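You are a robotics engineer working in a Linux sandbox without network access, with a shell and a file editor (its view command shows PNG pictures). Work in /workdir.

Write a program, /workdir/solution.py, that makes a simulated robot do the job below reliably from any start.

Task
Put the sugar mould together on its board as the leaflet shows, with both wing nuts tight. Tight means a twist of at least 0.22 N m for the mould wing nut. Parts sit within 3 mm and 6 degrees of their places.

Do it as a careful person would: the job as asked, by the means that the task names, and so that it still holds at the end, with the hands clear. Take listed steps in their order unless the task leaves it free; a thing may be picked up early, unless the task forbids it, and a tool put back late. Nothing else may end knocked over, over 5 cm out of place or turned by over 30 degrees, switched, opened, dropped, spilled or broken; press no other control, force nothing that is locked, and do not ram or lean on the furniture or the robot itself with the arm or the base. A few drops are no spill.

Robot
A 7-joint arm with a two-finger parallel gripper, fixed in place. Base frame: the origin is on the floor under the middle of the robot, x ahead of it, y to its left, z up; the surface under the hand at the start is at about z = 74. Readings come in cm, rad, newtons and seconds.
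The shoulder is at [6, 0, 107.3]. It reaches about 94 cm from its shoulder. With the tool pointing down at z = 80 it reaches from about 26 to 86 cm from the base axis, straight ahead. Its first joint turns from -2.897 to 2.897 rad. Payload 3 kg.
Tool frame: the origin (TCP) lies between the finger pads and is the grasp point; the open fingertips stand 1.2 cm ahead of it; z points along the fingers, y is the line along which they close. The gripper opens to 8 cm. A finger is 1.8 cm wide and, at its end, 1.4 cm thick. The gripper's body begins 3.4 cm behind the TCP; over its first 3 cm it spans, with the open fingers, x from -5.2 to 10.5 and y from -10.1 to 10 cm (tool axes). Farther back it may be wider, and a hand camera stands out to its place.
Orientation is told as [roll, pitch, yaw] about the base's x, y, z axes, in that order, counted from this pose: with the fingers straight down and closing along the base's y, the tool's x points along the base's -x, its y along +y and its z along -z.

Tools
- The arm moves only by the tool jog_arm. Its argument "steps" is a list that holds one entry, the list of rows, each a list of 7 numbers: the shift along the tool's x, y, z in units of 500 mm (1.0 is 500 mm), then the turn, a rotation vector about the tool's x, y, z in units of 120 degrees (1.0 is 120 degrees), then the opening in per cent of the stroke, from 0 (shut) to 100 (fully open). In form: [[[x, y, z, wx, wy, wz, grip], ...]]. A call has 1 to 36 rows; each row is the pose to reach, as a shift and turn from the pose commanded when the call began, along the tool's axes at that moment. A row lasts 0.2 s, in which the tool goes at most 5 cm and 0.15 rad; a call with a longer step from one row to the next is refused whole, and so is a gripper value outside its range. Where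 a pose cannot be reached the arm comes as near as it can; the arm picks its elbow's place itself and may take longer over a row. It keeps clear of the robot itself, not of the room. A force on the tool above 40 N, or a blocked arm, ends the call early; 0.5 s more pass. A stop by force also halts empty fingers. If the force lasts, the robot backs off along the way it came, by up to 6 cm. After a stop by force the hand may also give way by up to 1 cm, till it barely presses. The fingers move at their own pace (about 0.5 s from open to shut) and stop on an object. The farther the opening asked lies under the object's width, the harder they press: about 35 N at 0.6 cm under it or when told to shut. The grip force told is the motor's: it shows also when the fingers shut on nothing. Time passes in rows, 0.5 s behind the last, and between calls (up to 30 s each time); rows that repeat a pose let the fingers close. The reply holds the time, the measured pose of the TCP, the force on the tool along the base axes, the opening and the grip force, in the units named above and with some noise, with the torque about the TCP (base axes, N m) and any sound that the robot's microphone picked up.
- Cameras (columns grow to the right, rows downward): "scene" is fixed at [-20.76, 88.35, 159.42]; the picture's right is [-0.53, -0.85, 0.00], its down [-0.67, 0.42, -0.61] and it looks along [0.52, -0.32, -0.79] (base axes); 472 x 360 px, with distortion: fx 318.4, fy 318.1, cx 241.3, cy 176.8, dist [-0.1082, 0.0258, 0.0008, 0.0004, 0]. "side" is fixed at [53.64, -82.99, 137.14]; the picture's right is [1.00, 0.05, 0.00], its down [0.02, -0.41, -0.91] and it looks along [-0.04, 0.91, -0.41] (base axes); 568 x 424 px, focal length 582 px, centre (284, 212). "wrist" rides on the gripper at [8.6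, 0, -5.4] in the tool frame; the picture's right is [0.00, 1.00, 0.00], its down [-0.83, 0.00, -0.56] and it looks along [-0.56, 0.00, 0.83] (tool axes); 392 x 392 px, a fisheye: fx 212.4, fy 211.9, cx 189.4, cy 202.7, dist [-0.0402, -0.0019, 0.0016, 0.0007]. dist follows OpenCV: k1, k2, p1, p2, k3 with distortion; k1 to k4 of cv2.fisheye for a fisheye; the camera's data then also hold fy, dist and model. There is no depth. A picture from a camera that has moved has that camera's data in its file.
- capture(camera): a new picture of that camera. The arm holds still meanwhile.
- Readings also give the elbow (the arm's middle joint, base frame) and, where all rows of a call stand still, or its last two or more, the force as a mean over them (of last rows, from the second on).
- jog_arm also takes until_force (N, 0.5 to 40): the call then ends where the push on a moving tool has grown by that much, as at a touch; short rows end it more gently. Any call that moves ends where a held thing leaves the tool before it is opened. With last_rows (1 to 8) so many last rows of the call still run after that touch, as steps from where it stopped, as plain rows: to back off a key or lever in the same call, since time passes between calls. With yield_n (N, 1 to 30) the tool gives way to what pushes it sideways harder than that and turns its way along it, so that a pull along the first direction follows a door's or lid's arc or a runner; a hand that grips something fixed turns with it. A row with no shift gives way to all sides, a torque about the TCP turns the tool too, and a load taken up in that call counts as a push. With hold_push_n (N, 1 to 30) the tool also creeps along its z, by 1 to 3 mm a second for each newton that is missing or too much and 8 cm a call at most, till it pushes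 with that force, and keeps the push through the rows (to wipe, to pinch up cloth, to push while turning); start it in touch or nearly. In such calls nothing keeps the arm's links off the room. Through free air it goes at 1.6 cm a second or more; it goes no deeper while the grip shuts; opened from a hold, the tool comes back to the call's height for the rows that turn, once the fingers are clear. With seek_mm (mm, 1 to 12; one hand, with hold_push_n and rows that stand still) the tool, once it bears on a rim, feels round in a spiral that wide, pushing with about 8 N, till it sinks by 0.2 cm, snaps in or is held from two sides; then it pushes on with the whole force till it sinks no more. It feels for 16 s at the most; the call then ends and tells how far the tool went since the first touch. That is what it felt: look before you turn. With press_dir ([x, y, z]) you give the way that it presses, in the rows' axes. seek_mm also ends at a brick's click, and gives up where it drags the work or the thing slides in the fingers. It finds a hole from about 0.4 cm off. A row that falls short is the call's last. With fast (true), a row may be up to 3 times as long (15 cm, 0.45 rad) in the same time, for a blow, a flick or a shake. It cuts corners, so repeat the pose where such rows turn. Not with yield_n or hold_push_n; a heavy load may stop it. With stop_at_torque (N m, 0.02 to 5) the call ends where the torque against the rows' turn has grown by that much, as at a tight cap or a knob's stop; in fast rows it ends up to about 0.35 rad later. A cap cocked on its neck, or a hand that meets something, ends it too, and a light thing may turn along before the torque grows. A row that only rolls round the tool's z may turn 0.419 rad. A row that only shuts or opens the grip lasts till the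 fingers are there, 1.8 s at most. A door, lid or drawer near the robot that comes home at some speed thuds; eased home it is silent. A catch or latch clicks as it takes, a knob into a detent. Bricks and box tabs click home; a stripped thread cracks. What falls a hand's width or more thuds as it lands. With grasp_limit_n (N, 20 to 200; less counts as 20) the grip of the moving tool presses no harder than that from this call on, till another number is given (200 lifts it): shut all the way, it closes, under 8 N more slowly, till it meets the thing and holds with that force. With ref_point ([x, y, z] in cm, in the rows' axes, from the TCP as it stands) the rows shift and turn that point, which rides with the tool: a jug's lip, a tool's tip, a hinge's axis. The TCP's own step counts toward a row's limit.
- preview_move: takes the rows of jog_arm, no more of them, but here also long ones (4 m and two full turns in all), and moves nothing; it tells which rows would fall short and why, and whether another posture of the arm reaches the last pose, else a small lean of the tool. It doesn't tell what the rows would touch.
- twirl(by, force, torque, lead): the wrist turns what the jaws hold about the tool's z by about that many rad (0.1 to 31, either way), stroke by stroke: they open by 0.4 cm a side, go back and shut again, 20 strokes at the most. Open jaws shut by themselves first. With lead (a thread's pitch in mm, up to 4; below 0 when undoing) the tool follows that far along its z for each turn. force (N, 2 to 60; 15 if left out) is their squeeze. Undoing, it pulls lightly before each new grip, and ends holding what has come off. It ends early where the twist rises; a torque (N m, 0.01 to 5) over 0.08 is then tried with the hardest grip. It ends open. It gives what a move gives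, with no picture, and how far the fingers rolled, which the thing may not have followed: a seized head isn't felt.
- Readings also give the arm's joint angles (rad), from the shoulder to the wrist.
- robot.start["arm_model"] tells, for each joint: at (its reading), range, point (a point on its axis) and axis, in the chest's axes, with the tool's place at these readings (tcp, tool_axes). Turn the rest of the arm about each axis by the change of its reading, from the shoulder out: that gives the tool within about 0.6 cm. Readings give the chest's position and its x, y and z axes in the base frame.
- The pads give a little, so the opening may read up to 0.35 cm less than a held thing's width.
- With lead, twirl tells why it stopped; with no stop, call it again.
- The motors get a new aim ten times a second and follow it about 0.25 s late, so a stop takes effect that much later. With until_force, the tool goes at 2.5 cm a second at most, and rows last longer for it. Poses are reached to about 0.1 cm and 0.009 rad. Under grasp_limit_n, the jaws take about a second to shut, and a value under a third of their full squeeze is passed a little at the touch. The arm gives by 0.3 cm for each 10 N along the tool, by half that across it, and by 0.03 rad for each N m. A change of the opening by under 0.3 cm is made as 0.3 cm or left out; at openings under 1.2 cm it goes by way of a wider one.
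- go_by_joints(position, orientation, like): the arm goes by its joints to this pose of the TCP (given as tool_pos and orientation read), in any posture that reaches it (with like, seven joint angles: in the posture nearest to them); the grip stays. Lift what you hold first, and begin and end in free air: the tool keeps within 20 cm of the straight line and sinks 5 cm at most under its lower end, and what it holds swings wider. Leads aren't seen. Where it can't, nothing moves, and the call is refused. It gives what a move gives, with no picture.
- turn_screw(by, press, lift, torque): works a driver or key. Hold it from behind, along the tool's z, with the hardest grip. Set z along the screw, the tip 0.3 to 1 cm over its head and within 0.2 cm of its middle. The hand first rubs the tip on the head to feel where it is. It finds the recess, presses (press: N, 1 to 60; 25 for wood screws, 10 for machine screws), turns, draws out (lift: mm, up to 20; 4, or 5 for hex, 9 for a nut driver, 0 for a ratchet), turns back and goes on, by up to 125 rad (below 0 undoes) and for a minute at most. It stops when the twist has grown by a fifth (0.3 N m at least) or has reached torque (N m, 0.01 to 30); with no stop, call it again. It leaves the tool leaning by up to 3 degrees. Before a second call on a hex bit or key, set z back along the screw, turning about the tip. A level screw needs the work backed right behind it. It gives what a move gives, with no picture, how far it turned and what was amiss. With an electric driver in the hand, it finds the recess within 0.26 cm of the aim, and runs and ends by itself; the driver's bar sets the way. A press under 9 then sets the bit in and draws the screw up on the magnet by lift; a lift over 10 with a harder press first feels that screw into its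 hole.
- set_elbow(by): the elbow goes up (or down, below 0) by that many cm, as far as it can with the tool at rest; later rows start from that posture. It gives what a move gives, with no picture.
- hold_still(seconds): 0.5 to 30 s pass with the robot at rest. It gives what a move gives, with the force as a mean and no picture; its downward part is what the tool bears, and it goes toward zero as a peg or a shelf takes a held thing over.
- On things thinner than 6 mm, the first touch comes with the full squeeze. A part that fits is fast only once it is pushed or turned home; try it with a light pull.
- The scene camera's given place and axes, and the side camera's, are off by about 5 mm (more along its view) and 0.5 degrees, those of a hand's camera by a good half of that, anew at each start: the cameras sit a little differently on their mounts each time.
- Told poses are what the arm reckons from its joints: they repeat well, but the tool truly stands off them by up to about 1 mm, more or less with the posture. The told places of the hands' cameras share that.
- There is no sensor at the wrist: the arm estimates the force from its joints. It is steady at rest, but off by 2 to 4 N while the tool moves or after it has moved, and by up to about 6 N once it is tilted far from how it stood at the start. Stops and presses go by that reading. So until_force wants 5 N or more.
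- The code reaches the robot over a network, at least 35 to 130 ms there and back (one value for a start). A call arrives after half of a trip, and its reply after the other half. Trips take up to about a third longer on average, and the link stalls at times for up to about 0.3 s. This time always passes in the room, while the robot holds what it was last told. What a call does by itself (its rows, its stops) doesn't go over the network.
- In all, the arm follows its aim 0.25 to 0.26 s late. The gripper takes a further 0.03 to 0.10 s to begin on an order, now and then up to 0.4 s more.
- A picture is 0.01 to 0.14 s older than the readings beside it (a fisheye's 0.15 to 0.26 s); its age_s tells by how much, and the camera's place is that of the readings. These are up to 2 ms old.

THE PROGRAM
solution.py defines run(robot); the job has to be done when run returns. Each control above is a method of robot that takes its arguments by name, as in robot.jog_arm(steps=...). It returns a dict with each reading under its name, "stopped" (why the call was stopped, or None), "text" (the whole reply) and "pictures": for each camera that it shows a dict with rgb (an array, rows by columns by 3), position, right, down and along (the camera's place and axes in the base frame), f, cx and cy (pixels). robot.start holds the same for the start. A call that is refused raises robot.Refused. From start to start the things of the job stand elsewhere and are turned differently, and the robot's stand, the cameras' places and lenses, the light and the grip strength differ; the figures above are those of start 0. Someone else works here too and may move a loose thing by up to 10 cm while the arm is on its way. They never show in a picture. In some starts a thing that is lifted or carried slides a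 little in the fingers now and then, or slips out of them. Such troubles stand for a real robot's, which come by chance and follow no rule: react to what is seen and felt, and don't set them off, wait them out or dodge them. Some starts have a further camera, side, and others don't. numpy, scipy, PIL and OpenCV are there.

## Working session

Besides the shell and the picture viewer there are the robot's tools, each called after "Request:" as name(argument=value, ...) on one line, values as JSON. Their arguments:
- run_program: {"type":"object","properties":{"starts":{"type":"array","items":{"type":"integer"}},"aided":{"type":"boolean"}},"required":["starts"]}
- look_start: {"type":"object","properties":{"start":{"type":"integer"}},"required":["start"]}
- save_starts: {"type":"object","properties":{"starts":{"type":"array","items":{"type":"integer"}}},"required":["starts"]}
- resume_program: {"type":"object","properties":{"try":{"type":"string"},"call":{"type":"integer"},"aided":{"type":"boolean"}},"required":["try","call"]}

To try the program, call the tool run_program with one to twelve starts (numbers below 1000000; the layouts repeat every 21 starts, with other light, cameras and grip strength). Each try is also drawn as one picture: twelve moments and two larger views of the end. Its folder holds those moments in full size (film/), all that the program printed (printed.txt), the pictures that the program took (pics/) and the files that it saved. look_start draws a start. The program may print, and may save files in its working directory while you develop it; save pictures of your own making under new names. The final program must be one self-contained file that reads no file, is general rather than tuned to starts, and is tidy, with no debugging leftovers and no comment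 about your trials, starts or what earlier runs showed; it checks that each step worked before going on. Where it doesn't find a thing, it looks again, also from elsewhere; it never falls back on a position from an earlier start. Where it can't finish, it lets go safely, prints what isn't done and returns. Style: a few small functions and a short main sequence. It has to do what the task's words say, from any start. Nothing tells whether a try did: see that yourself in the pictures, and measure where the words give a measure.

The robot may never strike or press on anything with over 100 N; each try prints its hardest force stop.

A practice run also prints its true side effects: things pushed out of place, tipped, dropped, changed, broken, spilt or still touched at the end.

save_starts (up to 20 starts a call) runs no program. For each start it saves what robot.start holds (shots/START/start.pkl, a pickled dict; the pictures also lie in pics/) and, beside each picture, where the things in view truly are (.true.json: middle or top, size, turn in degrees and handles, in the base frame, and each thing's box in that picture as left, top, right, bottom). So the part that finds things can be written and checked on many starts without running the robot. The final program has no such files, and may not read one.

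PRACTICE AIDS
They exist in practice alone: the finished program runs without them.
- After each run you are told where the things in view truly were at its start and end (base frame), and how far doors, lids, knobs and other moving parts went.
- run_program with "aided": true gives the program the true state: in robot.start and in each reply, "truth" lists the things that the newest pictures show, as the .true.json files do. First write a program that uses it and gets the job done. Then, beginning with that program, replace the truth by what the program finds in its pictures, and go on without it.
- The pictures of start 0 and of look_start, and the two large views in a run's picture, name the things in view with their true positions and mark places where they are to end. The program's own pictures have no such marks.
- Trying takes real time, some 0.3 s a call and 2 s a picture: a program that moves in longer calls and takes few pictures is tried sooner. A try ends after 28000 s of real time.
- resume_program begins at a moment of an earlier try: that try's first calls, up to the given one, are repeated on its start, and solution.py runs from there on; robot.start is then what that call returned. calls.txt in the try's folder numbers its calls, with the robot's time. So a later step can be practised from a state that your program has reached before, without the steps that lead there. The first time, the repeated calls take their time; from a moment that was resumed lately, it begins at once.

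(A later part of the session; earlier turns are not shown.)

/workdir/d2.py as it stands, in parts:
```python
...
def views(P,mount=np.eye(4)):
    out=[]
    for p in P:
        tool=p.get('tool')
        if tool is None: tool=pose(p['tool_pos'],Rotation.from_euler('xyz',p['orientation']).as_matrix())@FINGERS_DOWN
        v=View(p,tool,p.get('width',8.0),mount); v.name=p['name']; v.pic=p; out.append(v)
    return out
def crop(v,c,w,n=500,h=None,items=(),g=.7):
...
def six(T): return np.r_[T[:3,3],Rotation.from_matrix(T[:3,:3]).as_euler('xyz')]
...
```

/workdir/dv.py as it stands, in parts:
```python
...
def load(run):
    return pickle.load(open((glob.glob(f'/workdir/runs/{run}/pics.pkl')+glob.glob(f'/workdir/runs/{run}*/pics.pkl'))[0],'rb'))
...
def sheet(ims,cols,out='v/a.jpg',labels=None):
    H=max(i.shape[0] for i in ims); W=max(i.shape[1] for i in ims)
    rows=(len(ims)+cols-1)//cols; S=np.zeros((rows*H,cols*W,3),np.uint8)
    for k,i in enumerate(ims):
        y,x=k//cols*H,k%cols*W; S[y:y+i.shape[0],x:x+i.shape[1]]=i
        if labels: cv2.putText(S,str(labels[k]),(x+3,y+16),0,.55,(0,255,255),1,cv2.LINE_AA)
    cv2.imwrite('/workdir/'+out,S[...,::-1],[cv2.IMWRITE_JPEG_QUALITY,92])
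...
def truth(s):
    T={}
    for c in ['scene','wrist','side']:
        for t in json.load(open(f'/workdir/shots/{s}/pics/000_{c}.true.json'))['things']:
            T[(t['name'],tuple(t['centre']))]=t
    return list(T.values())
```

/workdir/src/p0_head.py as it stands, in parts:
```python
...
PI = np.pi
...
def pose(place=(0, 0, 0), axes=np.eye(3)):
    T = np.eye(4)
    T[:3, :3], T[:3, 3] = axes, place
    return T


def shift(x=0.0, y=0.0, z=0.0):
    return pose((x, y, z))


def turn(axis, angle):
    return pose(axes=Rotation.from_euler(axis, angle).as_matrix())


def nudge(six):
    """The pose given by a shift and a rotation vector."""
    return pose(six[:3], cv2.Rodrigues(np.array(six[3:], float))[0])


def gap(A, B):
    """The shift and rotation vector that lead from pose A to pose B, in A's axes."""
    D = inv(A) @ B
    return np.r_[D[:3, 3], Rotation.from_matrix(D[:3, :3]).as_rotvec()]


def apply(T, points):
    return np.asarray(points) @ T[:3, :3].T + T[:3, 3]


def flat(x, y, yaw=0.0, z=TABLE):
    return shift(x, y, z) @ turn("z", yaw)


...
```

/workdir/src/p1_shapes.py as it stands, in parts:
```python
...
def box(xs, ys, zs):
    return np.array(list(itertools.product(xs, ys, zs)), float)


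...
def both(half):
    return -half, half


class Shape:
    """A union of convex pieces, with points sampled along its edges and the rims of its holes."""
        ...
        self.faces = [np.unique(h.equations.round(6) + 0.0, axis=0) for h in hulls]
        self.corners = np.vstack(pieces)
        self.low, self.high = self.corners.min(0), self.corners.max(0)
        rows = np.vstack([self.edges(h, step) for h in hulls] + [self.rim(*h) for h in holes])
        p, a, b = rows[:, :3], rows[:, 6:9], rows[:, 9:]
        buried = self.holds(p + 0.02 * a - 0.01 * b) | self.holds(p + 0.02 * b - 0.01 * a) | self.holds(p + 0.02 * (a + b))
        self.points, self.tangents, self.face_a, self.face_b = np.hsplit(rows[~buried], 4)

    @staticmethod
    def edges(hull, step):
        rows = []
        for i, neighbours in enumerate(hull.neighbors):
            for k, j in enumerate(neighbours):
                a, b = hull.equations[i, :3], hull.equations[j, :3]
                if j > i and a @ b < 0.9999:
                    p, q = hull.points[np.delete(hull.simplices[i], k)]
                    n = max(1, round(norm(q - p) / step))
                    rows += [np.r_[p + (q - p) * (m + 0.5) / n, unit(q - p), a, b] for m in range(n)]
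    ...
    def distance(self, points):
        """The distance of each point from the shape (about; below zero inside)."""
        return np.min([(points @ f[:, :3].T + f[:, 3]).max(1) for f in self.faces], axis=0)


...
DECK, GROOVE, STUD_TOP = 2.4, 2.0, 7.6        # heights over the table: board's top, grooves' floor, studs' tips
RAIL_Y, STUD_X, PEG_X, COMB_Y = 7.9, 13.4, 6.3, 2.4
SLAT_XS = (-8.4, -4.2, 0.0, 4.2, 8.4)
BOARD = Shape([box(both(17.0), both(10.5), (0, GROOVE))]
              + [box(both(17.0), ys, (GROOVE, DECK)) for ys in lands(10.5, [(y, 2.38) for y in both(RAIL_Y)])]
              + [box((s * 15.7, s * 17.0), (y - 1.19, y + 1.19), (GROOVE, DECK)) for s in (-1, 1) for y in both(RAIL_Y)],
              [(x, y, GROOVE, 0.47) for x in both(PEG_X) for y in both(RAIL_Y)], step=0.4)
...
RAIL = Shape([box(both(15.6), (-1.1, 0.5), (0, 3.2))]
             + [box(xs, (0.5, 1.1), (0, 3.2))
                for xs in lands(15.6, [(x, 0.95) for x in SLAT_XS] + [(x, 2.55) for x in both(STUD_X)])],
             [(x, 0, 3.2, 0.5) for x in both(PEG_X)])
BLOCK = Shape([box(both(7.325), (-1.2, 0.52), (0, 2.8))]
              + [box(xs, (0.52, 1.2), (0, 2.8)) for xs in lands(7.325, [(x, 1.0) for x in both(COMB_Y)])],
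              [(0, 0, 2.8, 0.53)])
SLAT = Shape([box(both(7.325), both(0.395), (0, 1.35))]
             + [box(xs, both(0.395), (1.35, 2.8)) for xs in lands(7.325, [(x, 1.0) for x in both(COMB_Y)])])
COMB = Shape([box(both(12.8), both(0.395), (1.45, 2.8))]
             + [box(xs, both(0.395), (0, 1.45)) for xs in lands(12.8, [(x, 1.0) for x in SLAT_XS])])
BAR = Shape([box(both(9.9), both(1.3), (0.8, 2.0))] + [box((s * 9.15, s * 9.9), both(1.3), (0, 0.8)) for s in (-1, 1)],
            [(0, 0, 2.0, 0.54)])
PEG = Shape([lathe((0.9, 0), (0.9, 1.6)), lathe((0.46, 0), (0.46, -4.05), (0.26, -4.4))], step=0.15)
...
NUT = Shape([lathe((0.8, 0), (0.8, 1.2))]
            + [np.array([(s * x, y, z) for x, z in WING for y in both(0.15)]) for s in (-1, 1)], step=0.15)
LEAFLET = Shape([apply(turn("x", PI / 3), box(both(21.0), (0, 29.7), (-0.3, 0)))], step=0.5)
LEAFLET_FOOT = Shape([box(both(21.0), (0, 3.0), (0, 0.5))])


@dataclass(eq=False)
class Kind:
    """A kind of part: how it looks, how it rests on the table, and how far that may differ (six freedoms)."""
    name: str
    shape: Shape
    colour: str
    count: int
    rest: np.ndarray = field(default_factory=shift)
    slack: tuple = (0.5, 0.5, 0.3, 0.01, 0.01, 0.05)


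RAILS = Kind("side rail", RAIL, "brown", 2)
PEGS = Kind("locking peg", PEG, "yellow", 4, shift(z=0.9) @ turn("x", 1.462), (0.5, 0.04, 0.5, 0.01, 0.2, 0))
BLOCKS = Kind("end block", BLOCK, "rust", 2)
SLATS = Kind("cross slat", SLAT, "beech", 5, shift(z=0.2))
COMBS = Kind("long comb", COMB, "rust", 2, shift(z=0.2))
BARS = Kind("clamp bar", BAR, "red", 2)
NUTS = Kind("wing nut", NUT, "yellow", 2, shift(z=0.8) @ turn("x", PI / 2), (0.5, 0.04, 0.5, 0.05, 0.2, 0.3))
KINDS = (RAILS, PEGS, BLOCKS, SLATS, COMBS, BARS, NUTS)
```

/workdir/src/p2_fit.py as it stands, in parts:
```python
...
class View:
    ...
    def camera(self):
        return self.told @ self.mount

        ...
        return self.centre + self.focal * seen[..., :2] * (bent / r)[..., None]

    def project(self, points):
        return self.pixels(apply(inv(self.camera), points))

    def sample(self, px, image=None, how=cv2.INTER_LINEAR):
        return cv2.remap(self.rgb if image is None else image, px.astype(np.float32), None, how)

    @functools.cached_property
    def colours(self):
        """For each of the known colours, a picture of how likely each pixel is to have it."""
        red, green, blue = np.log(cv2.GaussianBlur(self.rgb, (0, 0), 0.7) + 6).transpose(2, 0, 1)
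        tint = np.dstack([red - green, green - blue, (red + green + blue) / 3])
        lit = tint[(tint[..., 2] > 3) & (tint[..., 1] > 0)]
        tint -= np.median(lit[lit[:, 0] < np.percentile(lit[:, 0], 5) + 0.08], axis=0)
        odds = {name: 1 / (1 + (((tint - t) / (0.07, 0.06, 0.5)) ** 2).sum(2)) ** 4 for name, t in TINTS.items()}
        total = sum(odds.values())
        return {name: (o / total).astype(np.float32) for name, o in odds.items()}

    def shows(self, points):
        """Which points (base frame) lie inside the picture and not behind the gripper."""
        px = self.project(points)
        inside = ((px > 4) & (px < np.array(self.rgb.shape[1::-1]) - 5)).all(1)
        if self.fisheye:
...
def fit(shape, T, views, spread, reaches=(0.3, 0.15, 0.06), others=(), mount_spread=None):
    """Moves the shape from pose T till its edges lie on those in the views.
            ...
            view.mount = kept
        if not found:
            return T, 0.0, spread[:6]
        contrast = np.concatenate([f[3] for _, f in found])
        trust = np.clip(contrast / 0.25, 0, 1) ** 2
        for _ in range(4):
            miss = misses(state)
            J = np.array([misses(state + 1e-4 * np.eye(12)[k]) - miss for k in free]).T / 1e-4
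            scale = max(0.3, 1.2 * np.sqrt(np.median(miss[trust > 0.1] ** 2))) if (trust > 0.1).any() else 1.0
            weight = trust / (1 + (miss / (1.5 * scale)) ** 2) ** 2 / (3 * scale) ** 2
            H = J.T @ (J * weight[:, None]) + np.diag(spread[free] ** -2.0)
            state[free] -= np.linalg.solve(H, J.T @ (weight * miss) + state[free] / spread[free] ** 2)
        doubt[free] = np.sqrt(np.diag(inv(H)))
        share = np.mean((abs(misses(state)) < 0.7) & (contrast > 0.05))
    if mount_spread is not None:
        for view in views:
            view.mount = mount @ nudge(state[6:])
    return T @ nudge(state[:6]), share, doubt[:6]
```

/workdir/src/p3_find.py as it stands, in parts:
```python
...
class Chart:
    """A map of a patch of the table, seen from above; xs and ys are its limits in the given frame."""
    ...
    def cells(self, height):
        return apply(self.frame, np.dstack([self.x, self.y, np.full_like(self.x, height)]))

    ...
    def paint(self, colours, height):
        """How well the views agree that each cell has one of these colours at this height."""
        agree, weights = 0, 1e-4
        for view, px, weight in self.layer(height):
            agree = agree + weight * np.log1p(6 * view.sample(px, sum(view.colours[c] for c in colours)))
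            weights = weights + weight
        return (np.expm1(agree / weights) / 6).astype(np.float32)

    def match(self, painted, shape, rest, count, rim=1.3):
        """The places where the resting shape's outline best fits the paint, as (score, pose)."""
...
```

Request:
run_program(starts=[0])

```text
start 0: the program ran to its end; ended at 82 s after 26 calls; force stops 0; side effects: none; picture: runs/008_start0/film.png
truly, at the start (base frame, cm): side rail middle [20.7, 67.2, 75.6], turned 42.0 degrees; end block middle [69.8, 49.8, 75.4], turned 30.0 degrees; long comb middle [5.1, 80.8, 75.4], turned -140.0 degrees; red clamp bar middle [21.5, 60.5, 75.0], turned -45.0 degrees; side rail middle [18.0, 71.8, 75.6], turned 45.0 degrees; end block middle [71.8, 7.6, 75.4], turned -29.0 degrees; long comb middle [15.4, 76.3, 75.8], turned 43.0 degrees; red clamp bar middle [29.0, 40.5, 75.0], turned 44.0 degrees; cross slat middle [53.5, 26.0, 75.8], turned -45.0 degrees; cross slat middle [56.4, 23.1, 75.8], turned -45.0 degrees; cross slat middle [59.2, 20.3, 75.8], turned -45.0 degrees; cross slat middle [62.0, 17.5, 75.8], turned -45.0 degrees; cross slat middle [64.8, 14.6, 75.8], turned -45.0 degrees; yellow locking peg middle [52.4, 31.5, 74.7], turned -159.0 degrees; yellow locking peg middle [62.5, 43.0, 74.7], turned 118.0 degrees; yellow locking peg middle [81.5, 34.1, 74.7], turned 105.0 degrees
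truly, at the end (base frame, cm): side rail middle [20.7, 67.2, 75.6], turned 42.0 degrees; end block middle [69.8, 49.8, 75.4], turned 30.0 degrees; long comb middle [5.1, 80.8, 75.4], turned -140.0 degrees; red clamp bar middle [21.5, 60.5, 75.0], turned -45.0 degrees; side rail middle [18.0, 71.8, 75.6], turned 45.0 degrees; end block middle [71.8, 7.6, 75.4], turned -29.0 degrees; long comb middle [15.4, 76.3, 75.8], turned 43.0 degrees; red clamp bar middle [29.0, 40.5, 75.0], turned 44.0 degrees; cross slat middle [53.5, 26.0, 75.8], turned -45.0 degrees; cross slat middle [56.4, 23.1, 75.8], turned -45.0 degrees; cross slat middle [59.2, 20.3, 75.8], turned -45.0 degrees; cross slat middle [62.0, 17.5, 75.8], turned -45.0 degrees; cross slat middle [64.8, 14.6, 75.8], turned -45.0 degrees; yellow locking peg middle [52.4, 31.5, 74.7], turned -159.0 degrees; yellow locking peg middle [62.5, 43.0, 74.7], turned 118.0 degrees; yellow locking peg middle [81.5, 34.1, 74.7], turned 105.0 degrees
 True pred [-0.52  0.21  0.    2.35  1.01  1.31  0.56] 0.68 got [ 0.06  0.26 -0.6   2.34  1.1   1.43  0.51] err 0.06 0.010 t 31.6 [0.8, 2.9, 1.6]
1.05 -1.2 True pred [-0.49  0.34  0.    2.15  0.74  1.51  0.49] 0.89 got [ 0.04  0.39 -0.56  2.13  0.87  1.63  0.4 ] err 0.10 0.005 t 34.0 [0.9, 1.6, 1.4]
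1.05 -0.8 True pred [-0.41  0.46 -0.    1.94  0.49  1.7   0.38] 1.10 got [ 0.03  0.51 -0.49  1.92  0.63  1.8   0.24] err 0.10 0.004 t 36.2 [0.7, 4.1, 2.6]
True pred [-0.18 -0.04 -0.    2.56 -0.    0.62 -0.18] 0.47 got [ 0.27 -0.05 -0.46  2.57 -0.04  0.62 -0.15] err 0.10 0.003 t 40.4 [1.7, 0.3, -0.2]
1.45 0 True pred [-0.18  0.87 -0.    1.4  -0.    2.33 -0.  ] 0.80 got [ 0.1   0.91 -0.37  1.4   0.12  2.34 -0.21] err 0.06 0.005 t 45.0 [1.2, 3.8, 1.6]
1.45 0.8 True pred [ 0.11  0.71 -0.    1.71 -0.59  2.07 -0.38] 1.02 got [ 0.33  0.73 -0.26  1.73 -0.51  2.   -0.48] err 0.06 0.008 t 47.6 [-2.3, 1.3, 3.0]
1.45 1.2 True pred [ 0.21  0.56 -0.    1.98 -0.85  1.85 -0.44] 1.05 got [ 0.41  0.57 -0.22  2.   -0.78  1.78 -0.49] err 0.05 0.006 t 49.4 [0.8, 1.5, 2.9]
1.45 1.57 True pred [ 0.27  0.42 -0.    2.24 -1.12  1.66 -0.43] 0.80 got [ 0.46  0.43 -0.2   2.24 -1.07  1.6  -0.45] err 0.02 0.005 t 51.3 [-0.5, 1.2, 0.3]
1.45 2.2 True pred [ 0.25  0.2   0.    2.63 -1.72  1.39 -0.32] 0.41 got [ 0.48  0.2  -0.23  2.63 -1.71  1.35 -0.32] err 0.08 0.005 t 53.7 [0.2, 2.4, 2.2]
1.45 2.8   no ik [ 0.48  0.54 -0.01  3.    0.98 -0.58 -2.81]
True pred [-0.18 -0.04 -0.    2.56 -0.    0.62 -0.18] 0.47 got [ 0.15 -0.04 -0.34  2.57 -0.02  0.61 -0.16] err 0.06 0.005 t 62.6 [0.4, 2.1, 0.3]
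1.45 -2.8 True pred [-0.39  0.04 -0.    2.87  2.56  1.25  0.13] 0.17 got [-0.02  0.04 -0.36  2.87  2.57  1.25  0.14] err 0.05 0.006 t 68.8 [2.1, 1.6, 0.7]
1.45 -2.2 True pred [-0.61  0.2  -0.    2.63  1.72  1.4   0.32] 0.41 got [-0.09  0.23 -0.52  2.63  1.77  1.5   0.33] err 0.07 0.005 t 71.7 [2.1, 2.5, 1.3]
1.45 -1.57 True pred [-0.63  0.42  0.    2.24  1.12  1.66  0.43] 0.80 got [-0.15  0.47 -0.49  2.23  1.23  1.83  0.38] err 0.05 0.007 t 74.1 [3.7, 3.0, 3.5]
1.45 -1.2 True pred [-0.57  0.56 -0.    1.98  0.85  1.86  0.44] 1.05 got [-0.17  0.62 -0.43  1.96  0.98  2.01  0.33] err 0.04 0.003 t 76.1 [2.8, 3.5, 1.8]
1.45 -0.8 True pred [-0.46  0.71 -0.    1.71  0.59  2.07  0.38] 1.02 got [-0.14  0.75 -0.38  1.69  0.72  2.18  0.24] err 0.03 0.005 t 78.0 [1.0, 3.0, 4.1]
True pred [-0.18 -0.04 -0.    2.56 -0.    0.62 -0.18] 0.47 got [ 0.22 -0.04 -0.41  2.56 -0.02  0.62 -0.17] err 0.02 0.009 t 82.2 [0.2, 0.3, 0.7]
```

```bash
cd /workdir; python - <<'E'
s=open('src/p1_shapes.py').read()
s=s.replace('''    @staticmethod
    def edges(hull, step):''','''    @functools.cached_property
    def cloud(self):
        """Points on the edges and faces, for keeping clear of the shape."""
        grid = box(*[np.linspace(a, b, int((b - a) / 1.2) + 2) for a, b in zip(self.low, self.high)])
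        return np.vstack([self.points[::2], self.corners, grid[self.distance(grid) < 0.01]])

    @staticmethod
    def edges(hull, step):''')
s=s.replace('''LEAFLET = Shape([apply(turn("x", PI / 3), box(both(21.0), (0, 29.7), (-0.3, 0)))], step=0.5)
LEAFLET_FOOT = Shape([box(both(21.0), (0, 3.0), (0, 0.5))])
''','''LEAFLET = Shape([box(both(21.0), (0, 29.7), (-0.3, 0))], step=0.5)       # leans back; origin at its lower edge
LEAFLET_FOOT = Shape([box(both(21.0), both(1.0), (0, 0.5))])
''')
s=s[:s.index('@dataclass(eq=False)')]+'''@dataclass(eq=False)
class Kind:
    """A kind of part."""
    name: str
    shape: Shape
    colour: str
    seats: list                 # its places in the board's frame
    turns: int                  # in how many ways, turned about the upright, it fits a place
    rest: np.ndarray = field(default_factory=shift)         # how it rests on the table
    slack: tuple = (0.5, 0.5, 0.3, 0.01, 0.01, 0.05)        # how far a coarse sighting may be off (own axes)


RAILS = Kind("side rail", RAIL, "brown", [flat(0, RAIL_Y, PI, GROOVE), flat(0, -RAIL_Y, 0, GROOVE)], 1)
PEGS = Kind("locking peg", PEG, "yellow", [shift(x, y, 5.2) for y in (RAIL_Y, -RAIL_Y) for x in both(PEG_X)], 24,
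            shift(z=0.9) @ turn("x", 1.462), (0.5, 0.04, 0.5, 0.01, 0.2, 0))
BLOCKS = Kind("end block", BLOCK, "rust", [flat(s * STUD_X, 0, s * PI / 2, DECK) for s in (-1, 1)], 1)
SLATS = Kind("cross slat", SLAT, "beech", [flat(x, 0, PI / 2, DECK) for x in SLAT_XS], 2, shift(z=0.2))
COMBS = Kind("long comb", COMB, "rust", [shift(0, y, DECK) for y in both(COMB_Y)], 2, shift(z=0.2))
BARS = Kind("clamp bar", BAR, "red", [flat(x, 0, PI / 2, 4.4) for x in both(STUD_X)], 2)
NUTS = Kind("wing nut", NUT, "yellow", [shift(x, 0, 6.4) for x in both(STUD_X)], 24,
            shift(z=0.8) @ turn("x", PI / 2), (0.5, 0.04, 0.5, 0.05, 0.2, 0.3))
KINDS = (RAILS, PEGS, BLOCKS, SLATS, COMBS, BARS, NUTS)


@dataclass(eq=False)
class Part:
    kind: Kind
    pose: np.ndarray

    @property
    def cloud(self):
        return apply(self.pose, self.kind.shape.cloud)
'''
open('src/p1_shapes.py','w').write(s)
s=open('src/p3_find.py').read()
s+='''

def near(views, T, radius=30):
    return [v for v in views if norm(v.camera[:2, 3] - T[:2, 3]) < radius] or views


def pin_down(kind, T, views):
    """Fits a part that was coarsely sighted at T, also turned end for end. Gives (pose, share)."""
    middle = apply(T, (kind.shape.low + kind.shape.high) / 2)
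    turned = shift(*middle) @ turn("z", PI) @ shift(*-middle) @ T
    fits = [fit(kind.shape, U, near(views, T), kind.slack, (0.5, 0.3, 0.15, 0.08))
            for U in ([T] if kind.turns == 2 else [T, turned])]
    return max(fits, key=lambda f: f[1])[:2]


def find_leaflet(chart):
    """The leaflet, by its lower edge behind the board."""
    paper = 1 - chart.paint(["table"], 0.2)
    paper[chart.y < 12] = 0
    T = chart.match(paper, LEAFLET_FOOT, shift(), 1, rim=2.5)[0][1]
    if T[:3, 1] @ chart.frame[:3, 1] < 0:
        T = T @ turn("z", PI)
    T = T @ shift(0, -1.0, 0.2) @ turn("x", PI / 3)
    return fit(LEAFLET, T, chart.views, (1, 0.5, 0.5, 0.05, 0.03, 0.03), (1.0, 0.5, 0.3, 0.15))[0]


def find_parts(chart, free, wanted):
    """The loose parts on the free cells of the chart; wanted tells how many of each kind there are."""
    sightings, parts = [], []
    for kind in KINDS:
        height = 0.9 if kind.colour == "yellow" else kind.shape.high[2]
        painted = chart.paint([kind.colour], round(height, 1)) * free
        sightings += [(score, kind, T) for score, T in chart.match(painted, kind.shape, kind.rest, wanted[kind] + 4)]
    for score, kind, T in sorted(sightings, key=lambda s: -s[0]):
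        middle = apply(T, (kind.shape.low + kind.shape.high) / 2)
        taken = any(norm(p.cloud - middle, axis=1).min() < 1.5 for p in parts)
        if score > 0.3 and not taken and sum(p.kind is kind for p in parts) < wanted[kind]:
            T, share = pin_down(kind, T, chart.views)
            if share > 0.3:
                parts.append(Part(kind, T))
                parts[-1].info = score, share
    return parts
'''
open('src/p3_find.py','w').write(s)
E
cat > /tmp/a.py <<'E'
exec(open('d2.py').read())
cal=pickle.load(open('cal.pkl','rb')); out={}; ims=[]
for s in [0,1,2,7,8,10,12,16,17,18]:
    P=load(f'007_start{s}'); B,m=cal[s]; V=views(P,m)[:10]
    t=time.time(); C=Chart(V,B,(-66,66),(-23,40))
    L=find_leaflet(C)
    lp=apply(inv(L),C.cells(0))
    free=~((abs(C.x)<17.5)&(abs(C.y)<11))&~((abs(lp[...,0])<22)&(lp[...,1]>0))
    parts=find_parts(C,free,{k:len(k.seats) for k in KINDS})
    out[s]=(L,[(KINDS.index(p.kind),p.pose) for p in parts])
    tr=truth(s); errs=[]
    for p in parts:
        c=apply(p.pose,(p.kind.shape.low+p.kind.shape.high)/2); d=min(norm(c-t['centre']) for t in tr)
        if d<3: errs.append(d)
    print(s,'leaf',six(inv(B)@L).round(2),len(parts),len(errs),'maxerr %.2f'%max(errs),'%.0fs'%(time.time()-t),' '.join('%s %.2f'%(k.name.split()[1],min(p.info[1] for p in parts if p.kind is k)) for k in KINDS),'nut roll',[round(np.degrees(np.arcsin(p.pose[2,0]))) for p in parts if p.kind is NUTS],[round(np.degrees(np.arcsin(p.pose[2,2]))) for p in parts if p.kind is NUTS])
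    for p in parts:
        if p.kind is NUTS and s in (0,1,2,7,8,10):
            vs=sorted([v for v in V if v.shows(p.pose[None,:3,3])[0]],key=lambda v:norm(v.camera[:3,3]-p.pose[:3,3]))[:2]
            ims+=[crop(v,apply(p.pose,(0,0,1)),7,190,items=[(NUT,p.pose)]) for v in vs]
pickle.dump(out,open('found.pkl','wb')); sheet(ims,8)
E
python /tmp/a.py
```

```text
0 leaf [-2.72 24.75  0.35  1.08  0.   -0.08] 19 16 maxerr 0.19 14s rail 0.78 peg 0.74 block 0.84 slat 0.68 comb 0.72 bar 0.76 nut 0.75 nut roll [1, -2] [1, 1]
1 leaf [-10.73  21.67   0.45   1.05   0.    -0.18] 19 16 maxerr 0.16 14s rail 0.82 peg 0.69 block 0.82 slat 0.74 comb 0.77 bar 0.80 nut 0.80 nut roll [-1, 1] [0, 0]
2 leaf [ 8.21 23.28  0.45  1.05  0.   -0.04] 19 16 maxerr 0.32 13s rail 0.83 peg 0.71 block 0.77 slat 0.65 comb 0.71 bar 0.72 nut 0.74 nut roll [-2, 2] [0, 1]
7 leaf [-4.32 24.12  0.27  1.08 -0.01  0.04] 19 16 maxerr 0.20 14s rail 0.75 peg 0.74 block 0.78 slat 0.70 comb 0.70 bar 0.74 nut 0.79 nut roll [0, 0] [-1, 1]
8 leaf [-65.24  32.95   0.14   1.05   0.     1.57] 19 16 maxerr 0.19 14s rail 0.81 peg 0.69 block 0.87 slat 0.76 comb 0.74 bar 0.77 nut 0.80 nut roll [0, -2] [2, 0]
10 leaf [-3.61 21.32  0.39  1.07 -0.    0.09] 19 16 maxerr 0.32 14s rail 0.72 peg 0.78 block 0.82 slat 0.74 comb 0.56 bar 0.75 nut 0.68 nut roll [-2, 3] [1, 2]
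12 leaf [-0.6  24.38  0.16  1.09  0.01 -0.02] 19 16 maxerr 0.27 14s rail 0.77 peg 0.70 block 0.84 slat 0.66 comb 0.66 bar 0.73 nut 0.76 nut roll [1, 2] [0, 1]
16 leaf [-5.6  17.07 -0.41  1.06  0.03  0.02] 19 14 maxerr 0.24 14s rail 0.37 peg 0.65 block 0.47 slat 0.70 comb 0.81 bar 0.81 nut 0.77 nut roll [-1, -1] [1, 1]
17 leaf [-5.57 23.97  0.28  1.08 -0.   -0.02] 19 16 maxerr 0.44 14s rail 0.79 peg 0.71 block 0.91 slat 0.51 comb 0.80 bar 0.79 nut 0.70 nut roll [-1, -3] [1, 1]
18 leaf [-7.36 23.63  0.22  1.09 -0.   -0.02] 19 16 maxerr 2.28 14s rail 0.52 peg 0.45 block 0.55 slat 0.32 comb 0.56 bar 0.38 nut 0.56 nut roll [2, 2] [0, 0]
```

View /workdir/v/a.jpg

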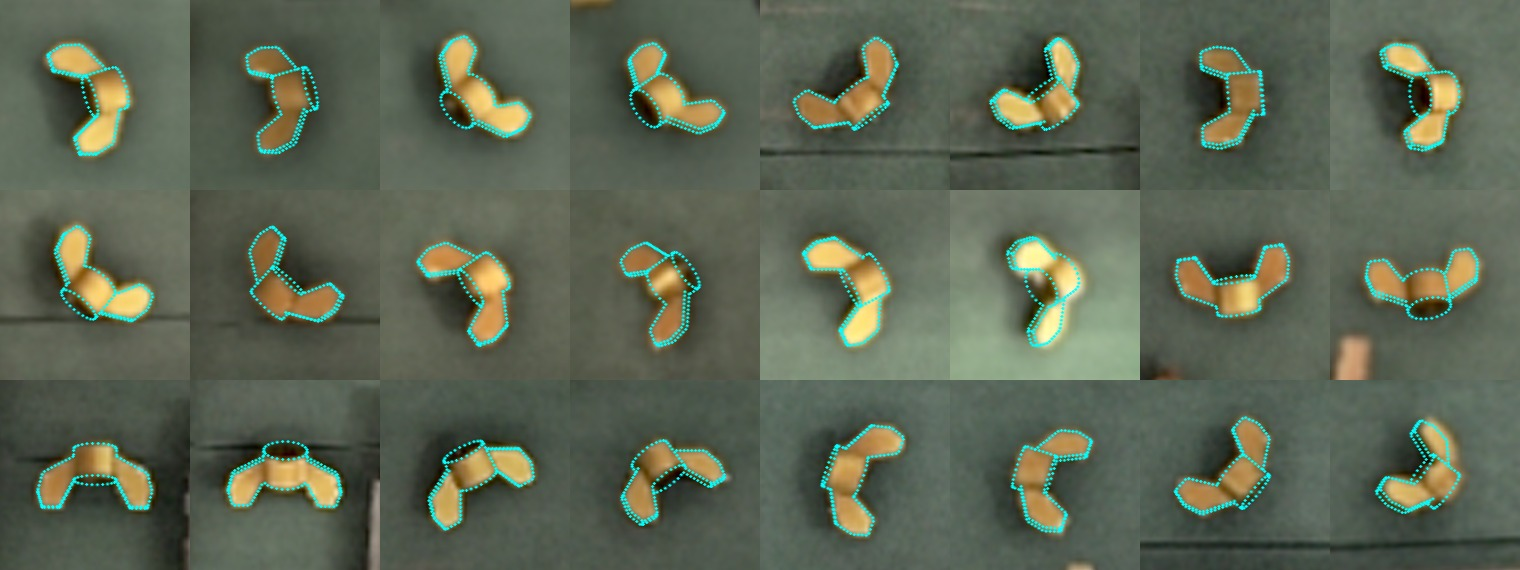

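```bash
cd /workdir; cat > /tmp/a.py <<'E'
exec(open('d2.py').read())
cal=pickle.load(open('cal.pkl','rb'))
for s in cal: print(s,six(cal[s][0]),gap(np.eye(4),cal[s][1]))
ims=[]
for s in (16,18):
    P=load(f'007_start{s}'); B,m=cal[s]; V=views(P,m)
    print([round(fit(BOARD,B,[v],[.001]*6,(.1,))[1],2) for v in V])
    print(six(P[0]['B']))
    ims+=[crop(v,apply(B,(0,0,2.4)),45,380,items=[(BOARD,B)]) for v in (V[4],V[5],V[11],V[13])]
sheet(ims,4)
E
python /tmp/a.py
```

```text
0 [42.029 51.946 73.967 -0.001  0.001 -0.784] [-0.087 -0.135  0.28   0.    -0.002  0.001]
1 [31.438 48.474 73.991  0.001 -0.001 -0.785] [-0.235  0.315 -0.353  0.001 -0.003 -0.002]
2 [51.546 11.94  74.048 -0.002 -0.003 -1.57 ] [ 0.174  0.008 -0.298 -0.005 -0.001  0.003]
7 [51.559 22.011 74.093  0.    -0.001 -1.571] [-0.114  0.004 -0.244 -0.004  0.001 -0.004]
8 [26.858 46.038 74.03   0.    -0.001 -0.786] [ 0.015  0.018 -0.192 -0.001 -0.005 -0.001]
10 [66.559  6.85  74.034  0.002 -0.002 -1.571] [-0.108  0.2    0.425  0.002 -0.004 -0.002]
12 [34.89  44.986 74.107  0.    -0.    -0.787] [ 0.047 -0.019 -0.165  0.001 -0.     0.001]
16 [34.982 45.008 74.068  0.002 -0.001 -0.785] [-0.079  0.224 -0.018 -0.004  0.001 -0.004]
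17 [51.455 12.073 74.005 -0.001 -0.001 -1.572] [-0.088 -0.02  -0.2   -0.002 -0.004  0.002]
18 [35.113 44.968 74.105  0.001 -0.002 -0.795] [ 0.131 -0.189  0.365  0.003 -0.013  0.006]
[np.float64(0.77), np.float64(0.71), np.float64(0.62), np.float64(0.82), np.float64(0.9), np.float64(0.95), np.float64(0.82), np.float64(0.72), np.float64(0.78), np.float64(0.81), np.float64(0.95), np.float64(0.98), np.float64(0.99), np.float64(0.98), np.float64(0.97), np.float64(0.96)]
[34.5   46.    74.     0.     0.    -0.733]
[np.float64(0.31), np.float64(0.36), np.float64(0.17), np.float64(0.35), np.float64(0.73), np.float64(0.7), np.float64(0.38), np.float64(0.32), np.float64(0.45), np.float64(0.39), np.float64(0.7), np.float64(0.83), np.float64(0.91), np.float64(0.21), np.float64(0.33), np.float64(0.35)]
[35.5   45.5   74.     0.     0.    -0.785]
```

View /workdir/v/a.jpg

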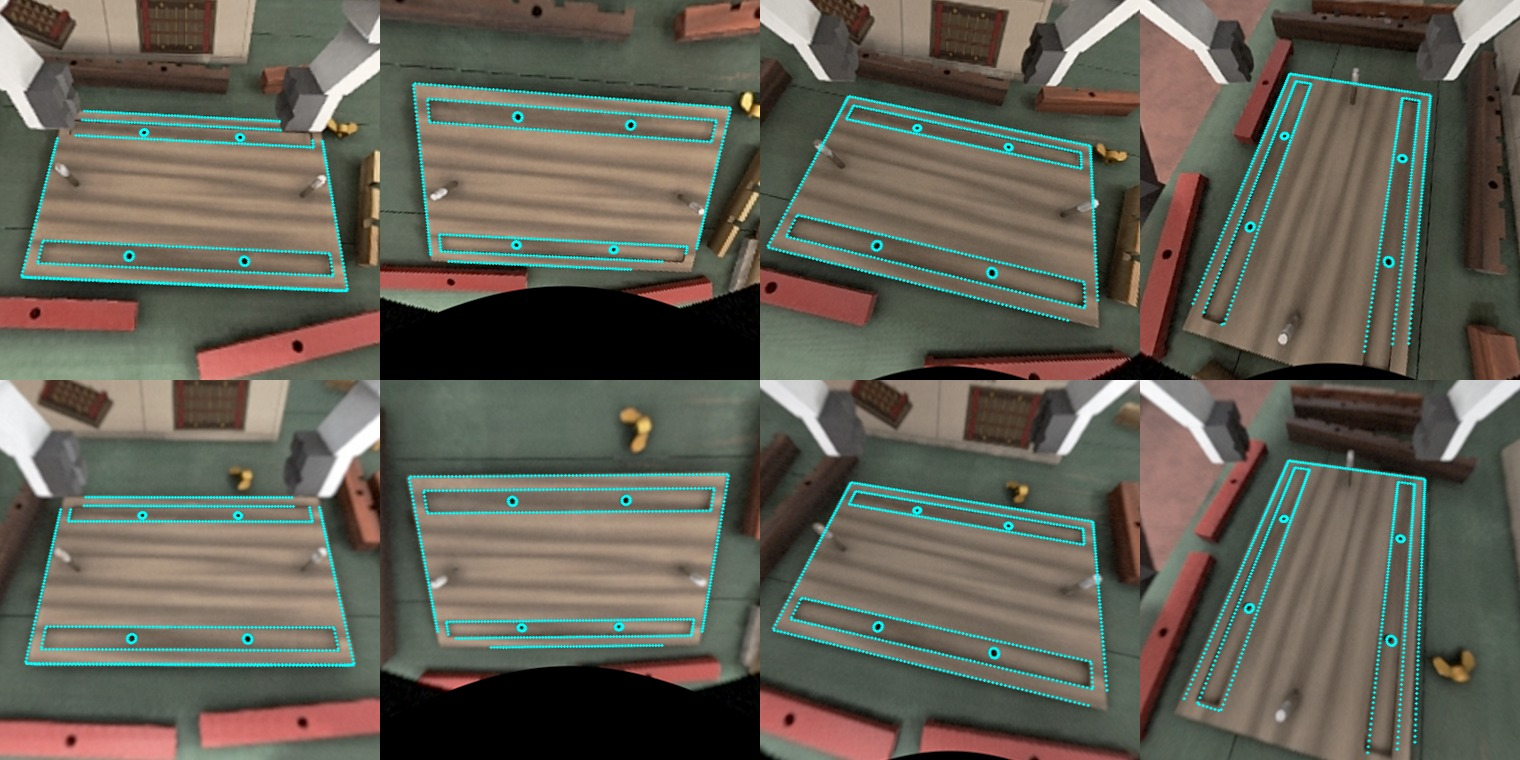

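```bash
cd /workdir; python - <<'E'
s=open('src/p2_fit.py').read()
s=s.replace('''            scale = max(0.3, 1.2 * np.sqrt(np.median(miss[trust > 0.1] ** 2))) if (trust > 0.1).any() else 1.0
''','''            scale = max(0.3, 4 * reach, 1.2 * np.median(abs(miss[trust >= min(0.1, trust.max())])))
''')
open('src/p2_fit.py','w').write(s)
s=open('src/p3_find.py').read()
s=s.replace('''    paper = 1 - chart.paint(["table"], 0.2)
    paper[chart.y < 12] = 0
''','''    paper = chart.paint(["pale"], 0.2) * (chart.y > 12) * (abs(chart.x) < 45)
''')
open('src/p3_find.py','w').write(s)
E
cat > /tmp/a.py <<'E'
exec(open('d2.py').read())
cal=pickle.load(open('cal.pkl','rb')); rng=np.random.default_rng(0)
for s in cal:
    P=load(f'007_start{s}'); res=[]
    for k in range(5):
        V=views(P)[10:]
        T=cal[s][0]@nudge(np.r_[rng.normal(0,.5,2),0,0,0,rng.normal(0,.03)]); 
        T=fit(BOARD,T,V,[1,1,.01,.001,.001,.05],(1.5,1.2,.8))[0]
        T,sh,d=fit(BOARD,T,V,[1,1,.1,.002,.002,.05],(.8,.6,.4,.3,.15,.06,.06),mount_spread=[.3,.3,.3,.01,.01,.01])
        res.append(np.r_[sh,gap(np.eye(4),V[0].mount)])
    res=np.array(res); print(s,res[:,0].round(2),res[:,1:].mean(0),res[:,1:].std(0))
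    cal[s]=(T,V[0].mount)
    V=views(P,V[0].mount)[:10]; C=Chart(V,T,(-66,66),(-23,40)); print('    ',six(inv(T)@find_leaflet(C)))
pickle.dump(cal,open('cal.pkl','wb'))
E
python /tmp/a.py
```

```text
0 [0.97 0.97 0.97 0.97 0.97] [-0.088 -0.137  0.282  0.    -0.002  0.001] [0. 0. 0. 0. 0. 0.]
     [-2.726 24.739  0.365  1.071  0.003 -0.083]
1 [0.97 0.97 0.97 0.97 0.97] [-0.235  0.315 -0.352  0.001 -0.003 -0.002] [0. 0. 0. 0. 0. 0.]
     [-10.722  21.685   0.422   1.054   0.001  -0.18 ]
2 [0.96 0.96 0.96 0.96 0.96] [ 0.174  0.01  -0.299 -0.005 -0.001  0.003] [0. 0. 0. 0. 0. 0.]
     [ 8.216 23.29   0.419  1.054  0.004 -0.04 ]
7 [0.96 0.96 0.96 0.96 0.96] [-0.113  0.007 -0.248 -0.004  0.001 -0.004] [0. 0. 0. 0. 0. 0.]
     [-4.315 24.093  0.313  1.072 -0.003  0.043]
8 [0.97 0.97 0.97 0.97 0.97] [ 0.005  0.029 -0.203 -0.001 -0.004 -0.001] [0. 0. 0. 0. 0. 0.]
     [-3.323 24.923  0.355  1.073  0.002 -0.05 ]
10 [0.97 0.97 0.97 0.97 0.97] [-0.107  0.2    0.424  0.002 -0.005 -0.002] [0. 0. 0. 0. 0. 0.]
     [-3.621 21.3    0.395  1.062 -0.     0.091]
12 [0.95 0.95 0.95 0.95 0.95] [ 0.047 -0.018 -0.167  0.001 -0.     0.001] [0. 0. 0. 0. 0. 0.]
     [-0.564 24.324  0.227  1.082  0.003 -0.02 ]
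16 [0.97 0.97 0.97 0.97 0.97] [-0.078  0.225 -0.021 -0.004  0.001 -0.004] [0. 0. 0. 0. 0. 0.]
     [-12.946  21.708   0.458   1.05    0.002   0.045]
17 [0.97 0.97 0.97 0.97 0.97] [-0.087 -0.02  -0.2   -0.002 -0.004  0.002] [0. 0. 0. 0. 0. 0.]
     [-5.573 23.944  0.314  1.074  0.001 -0.023]
18 [0.92 0.92 0.92 0.92 0.92] [-0.147 -0.273  0.312  0.006 -0.005  0.001] [0. 0. 0. 0. 0. 0.]
     [-7.299 23.597  0.234  1.081 -0.    -0.02 ]
```

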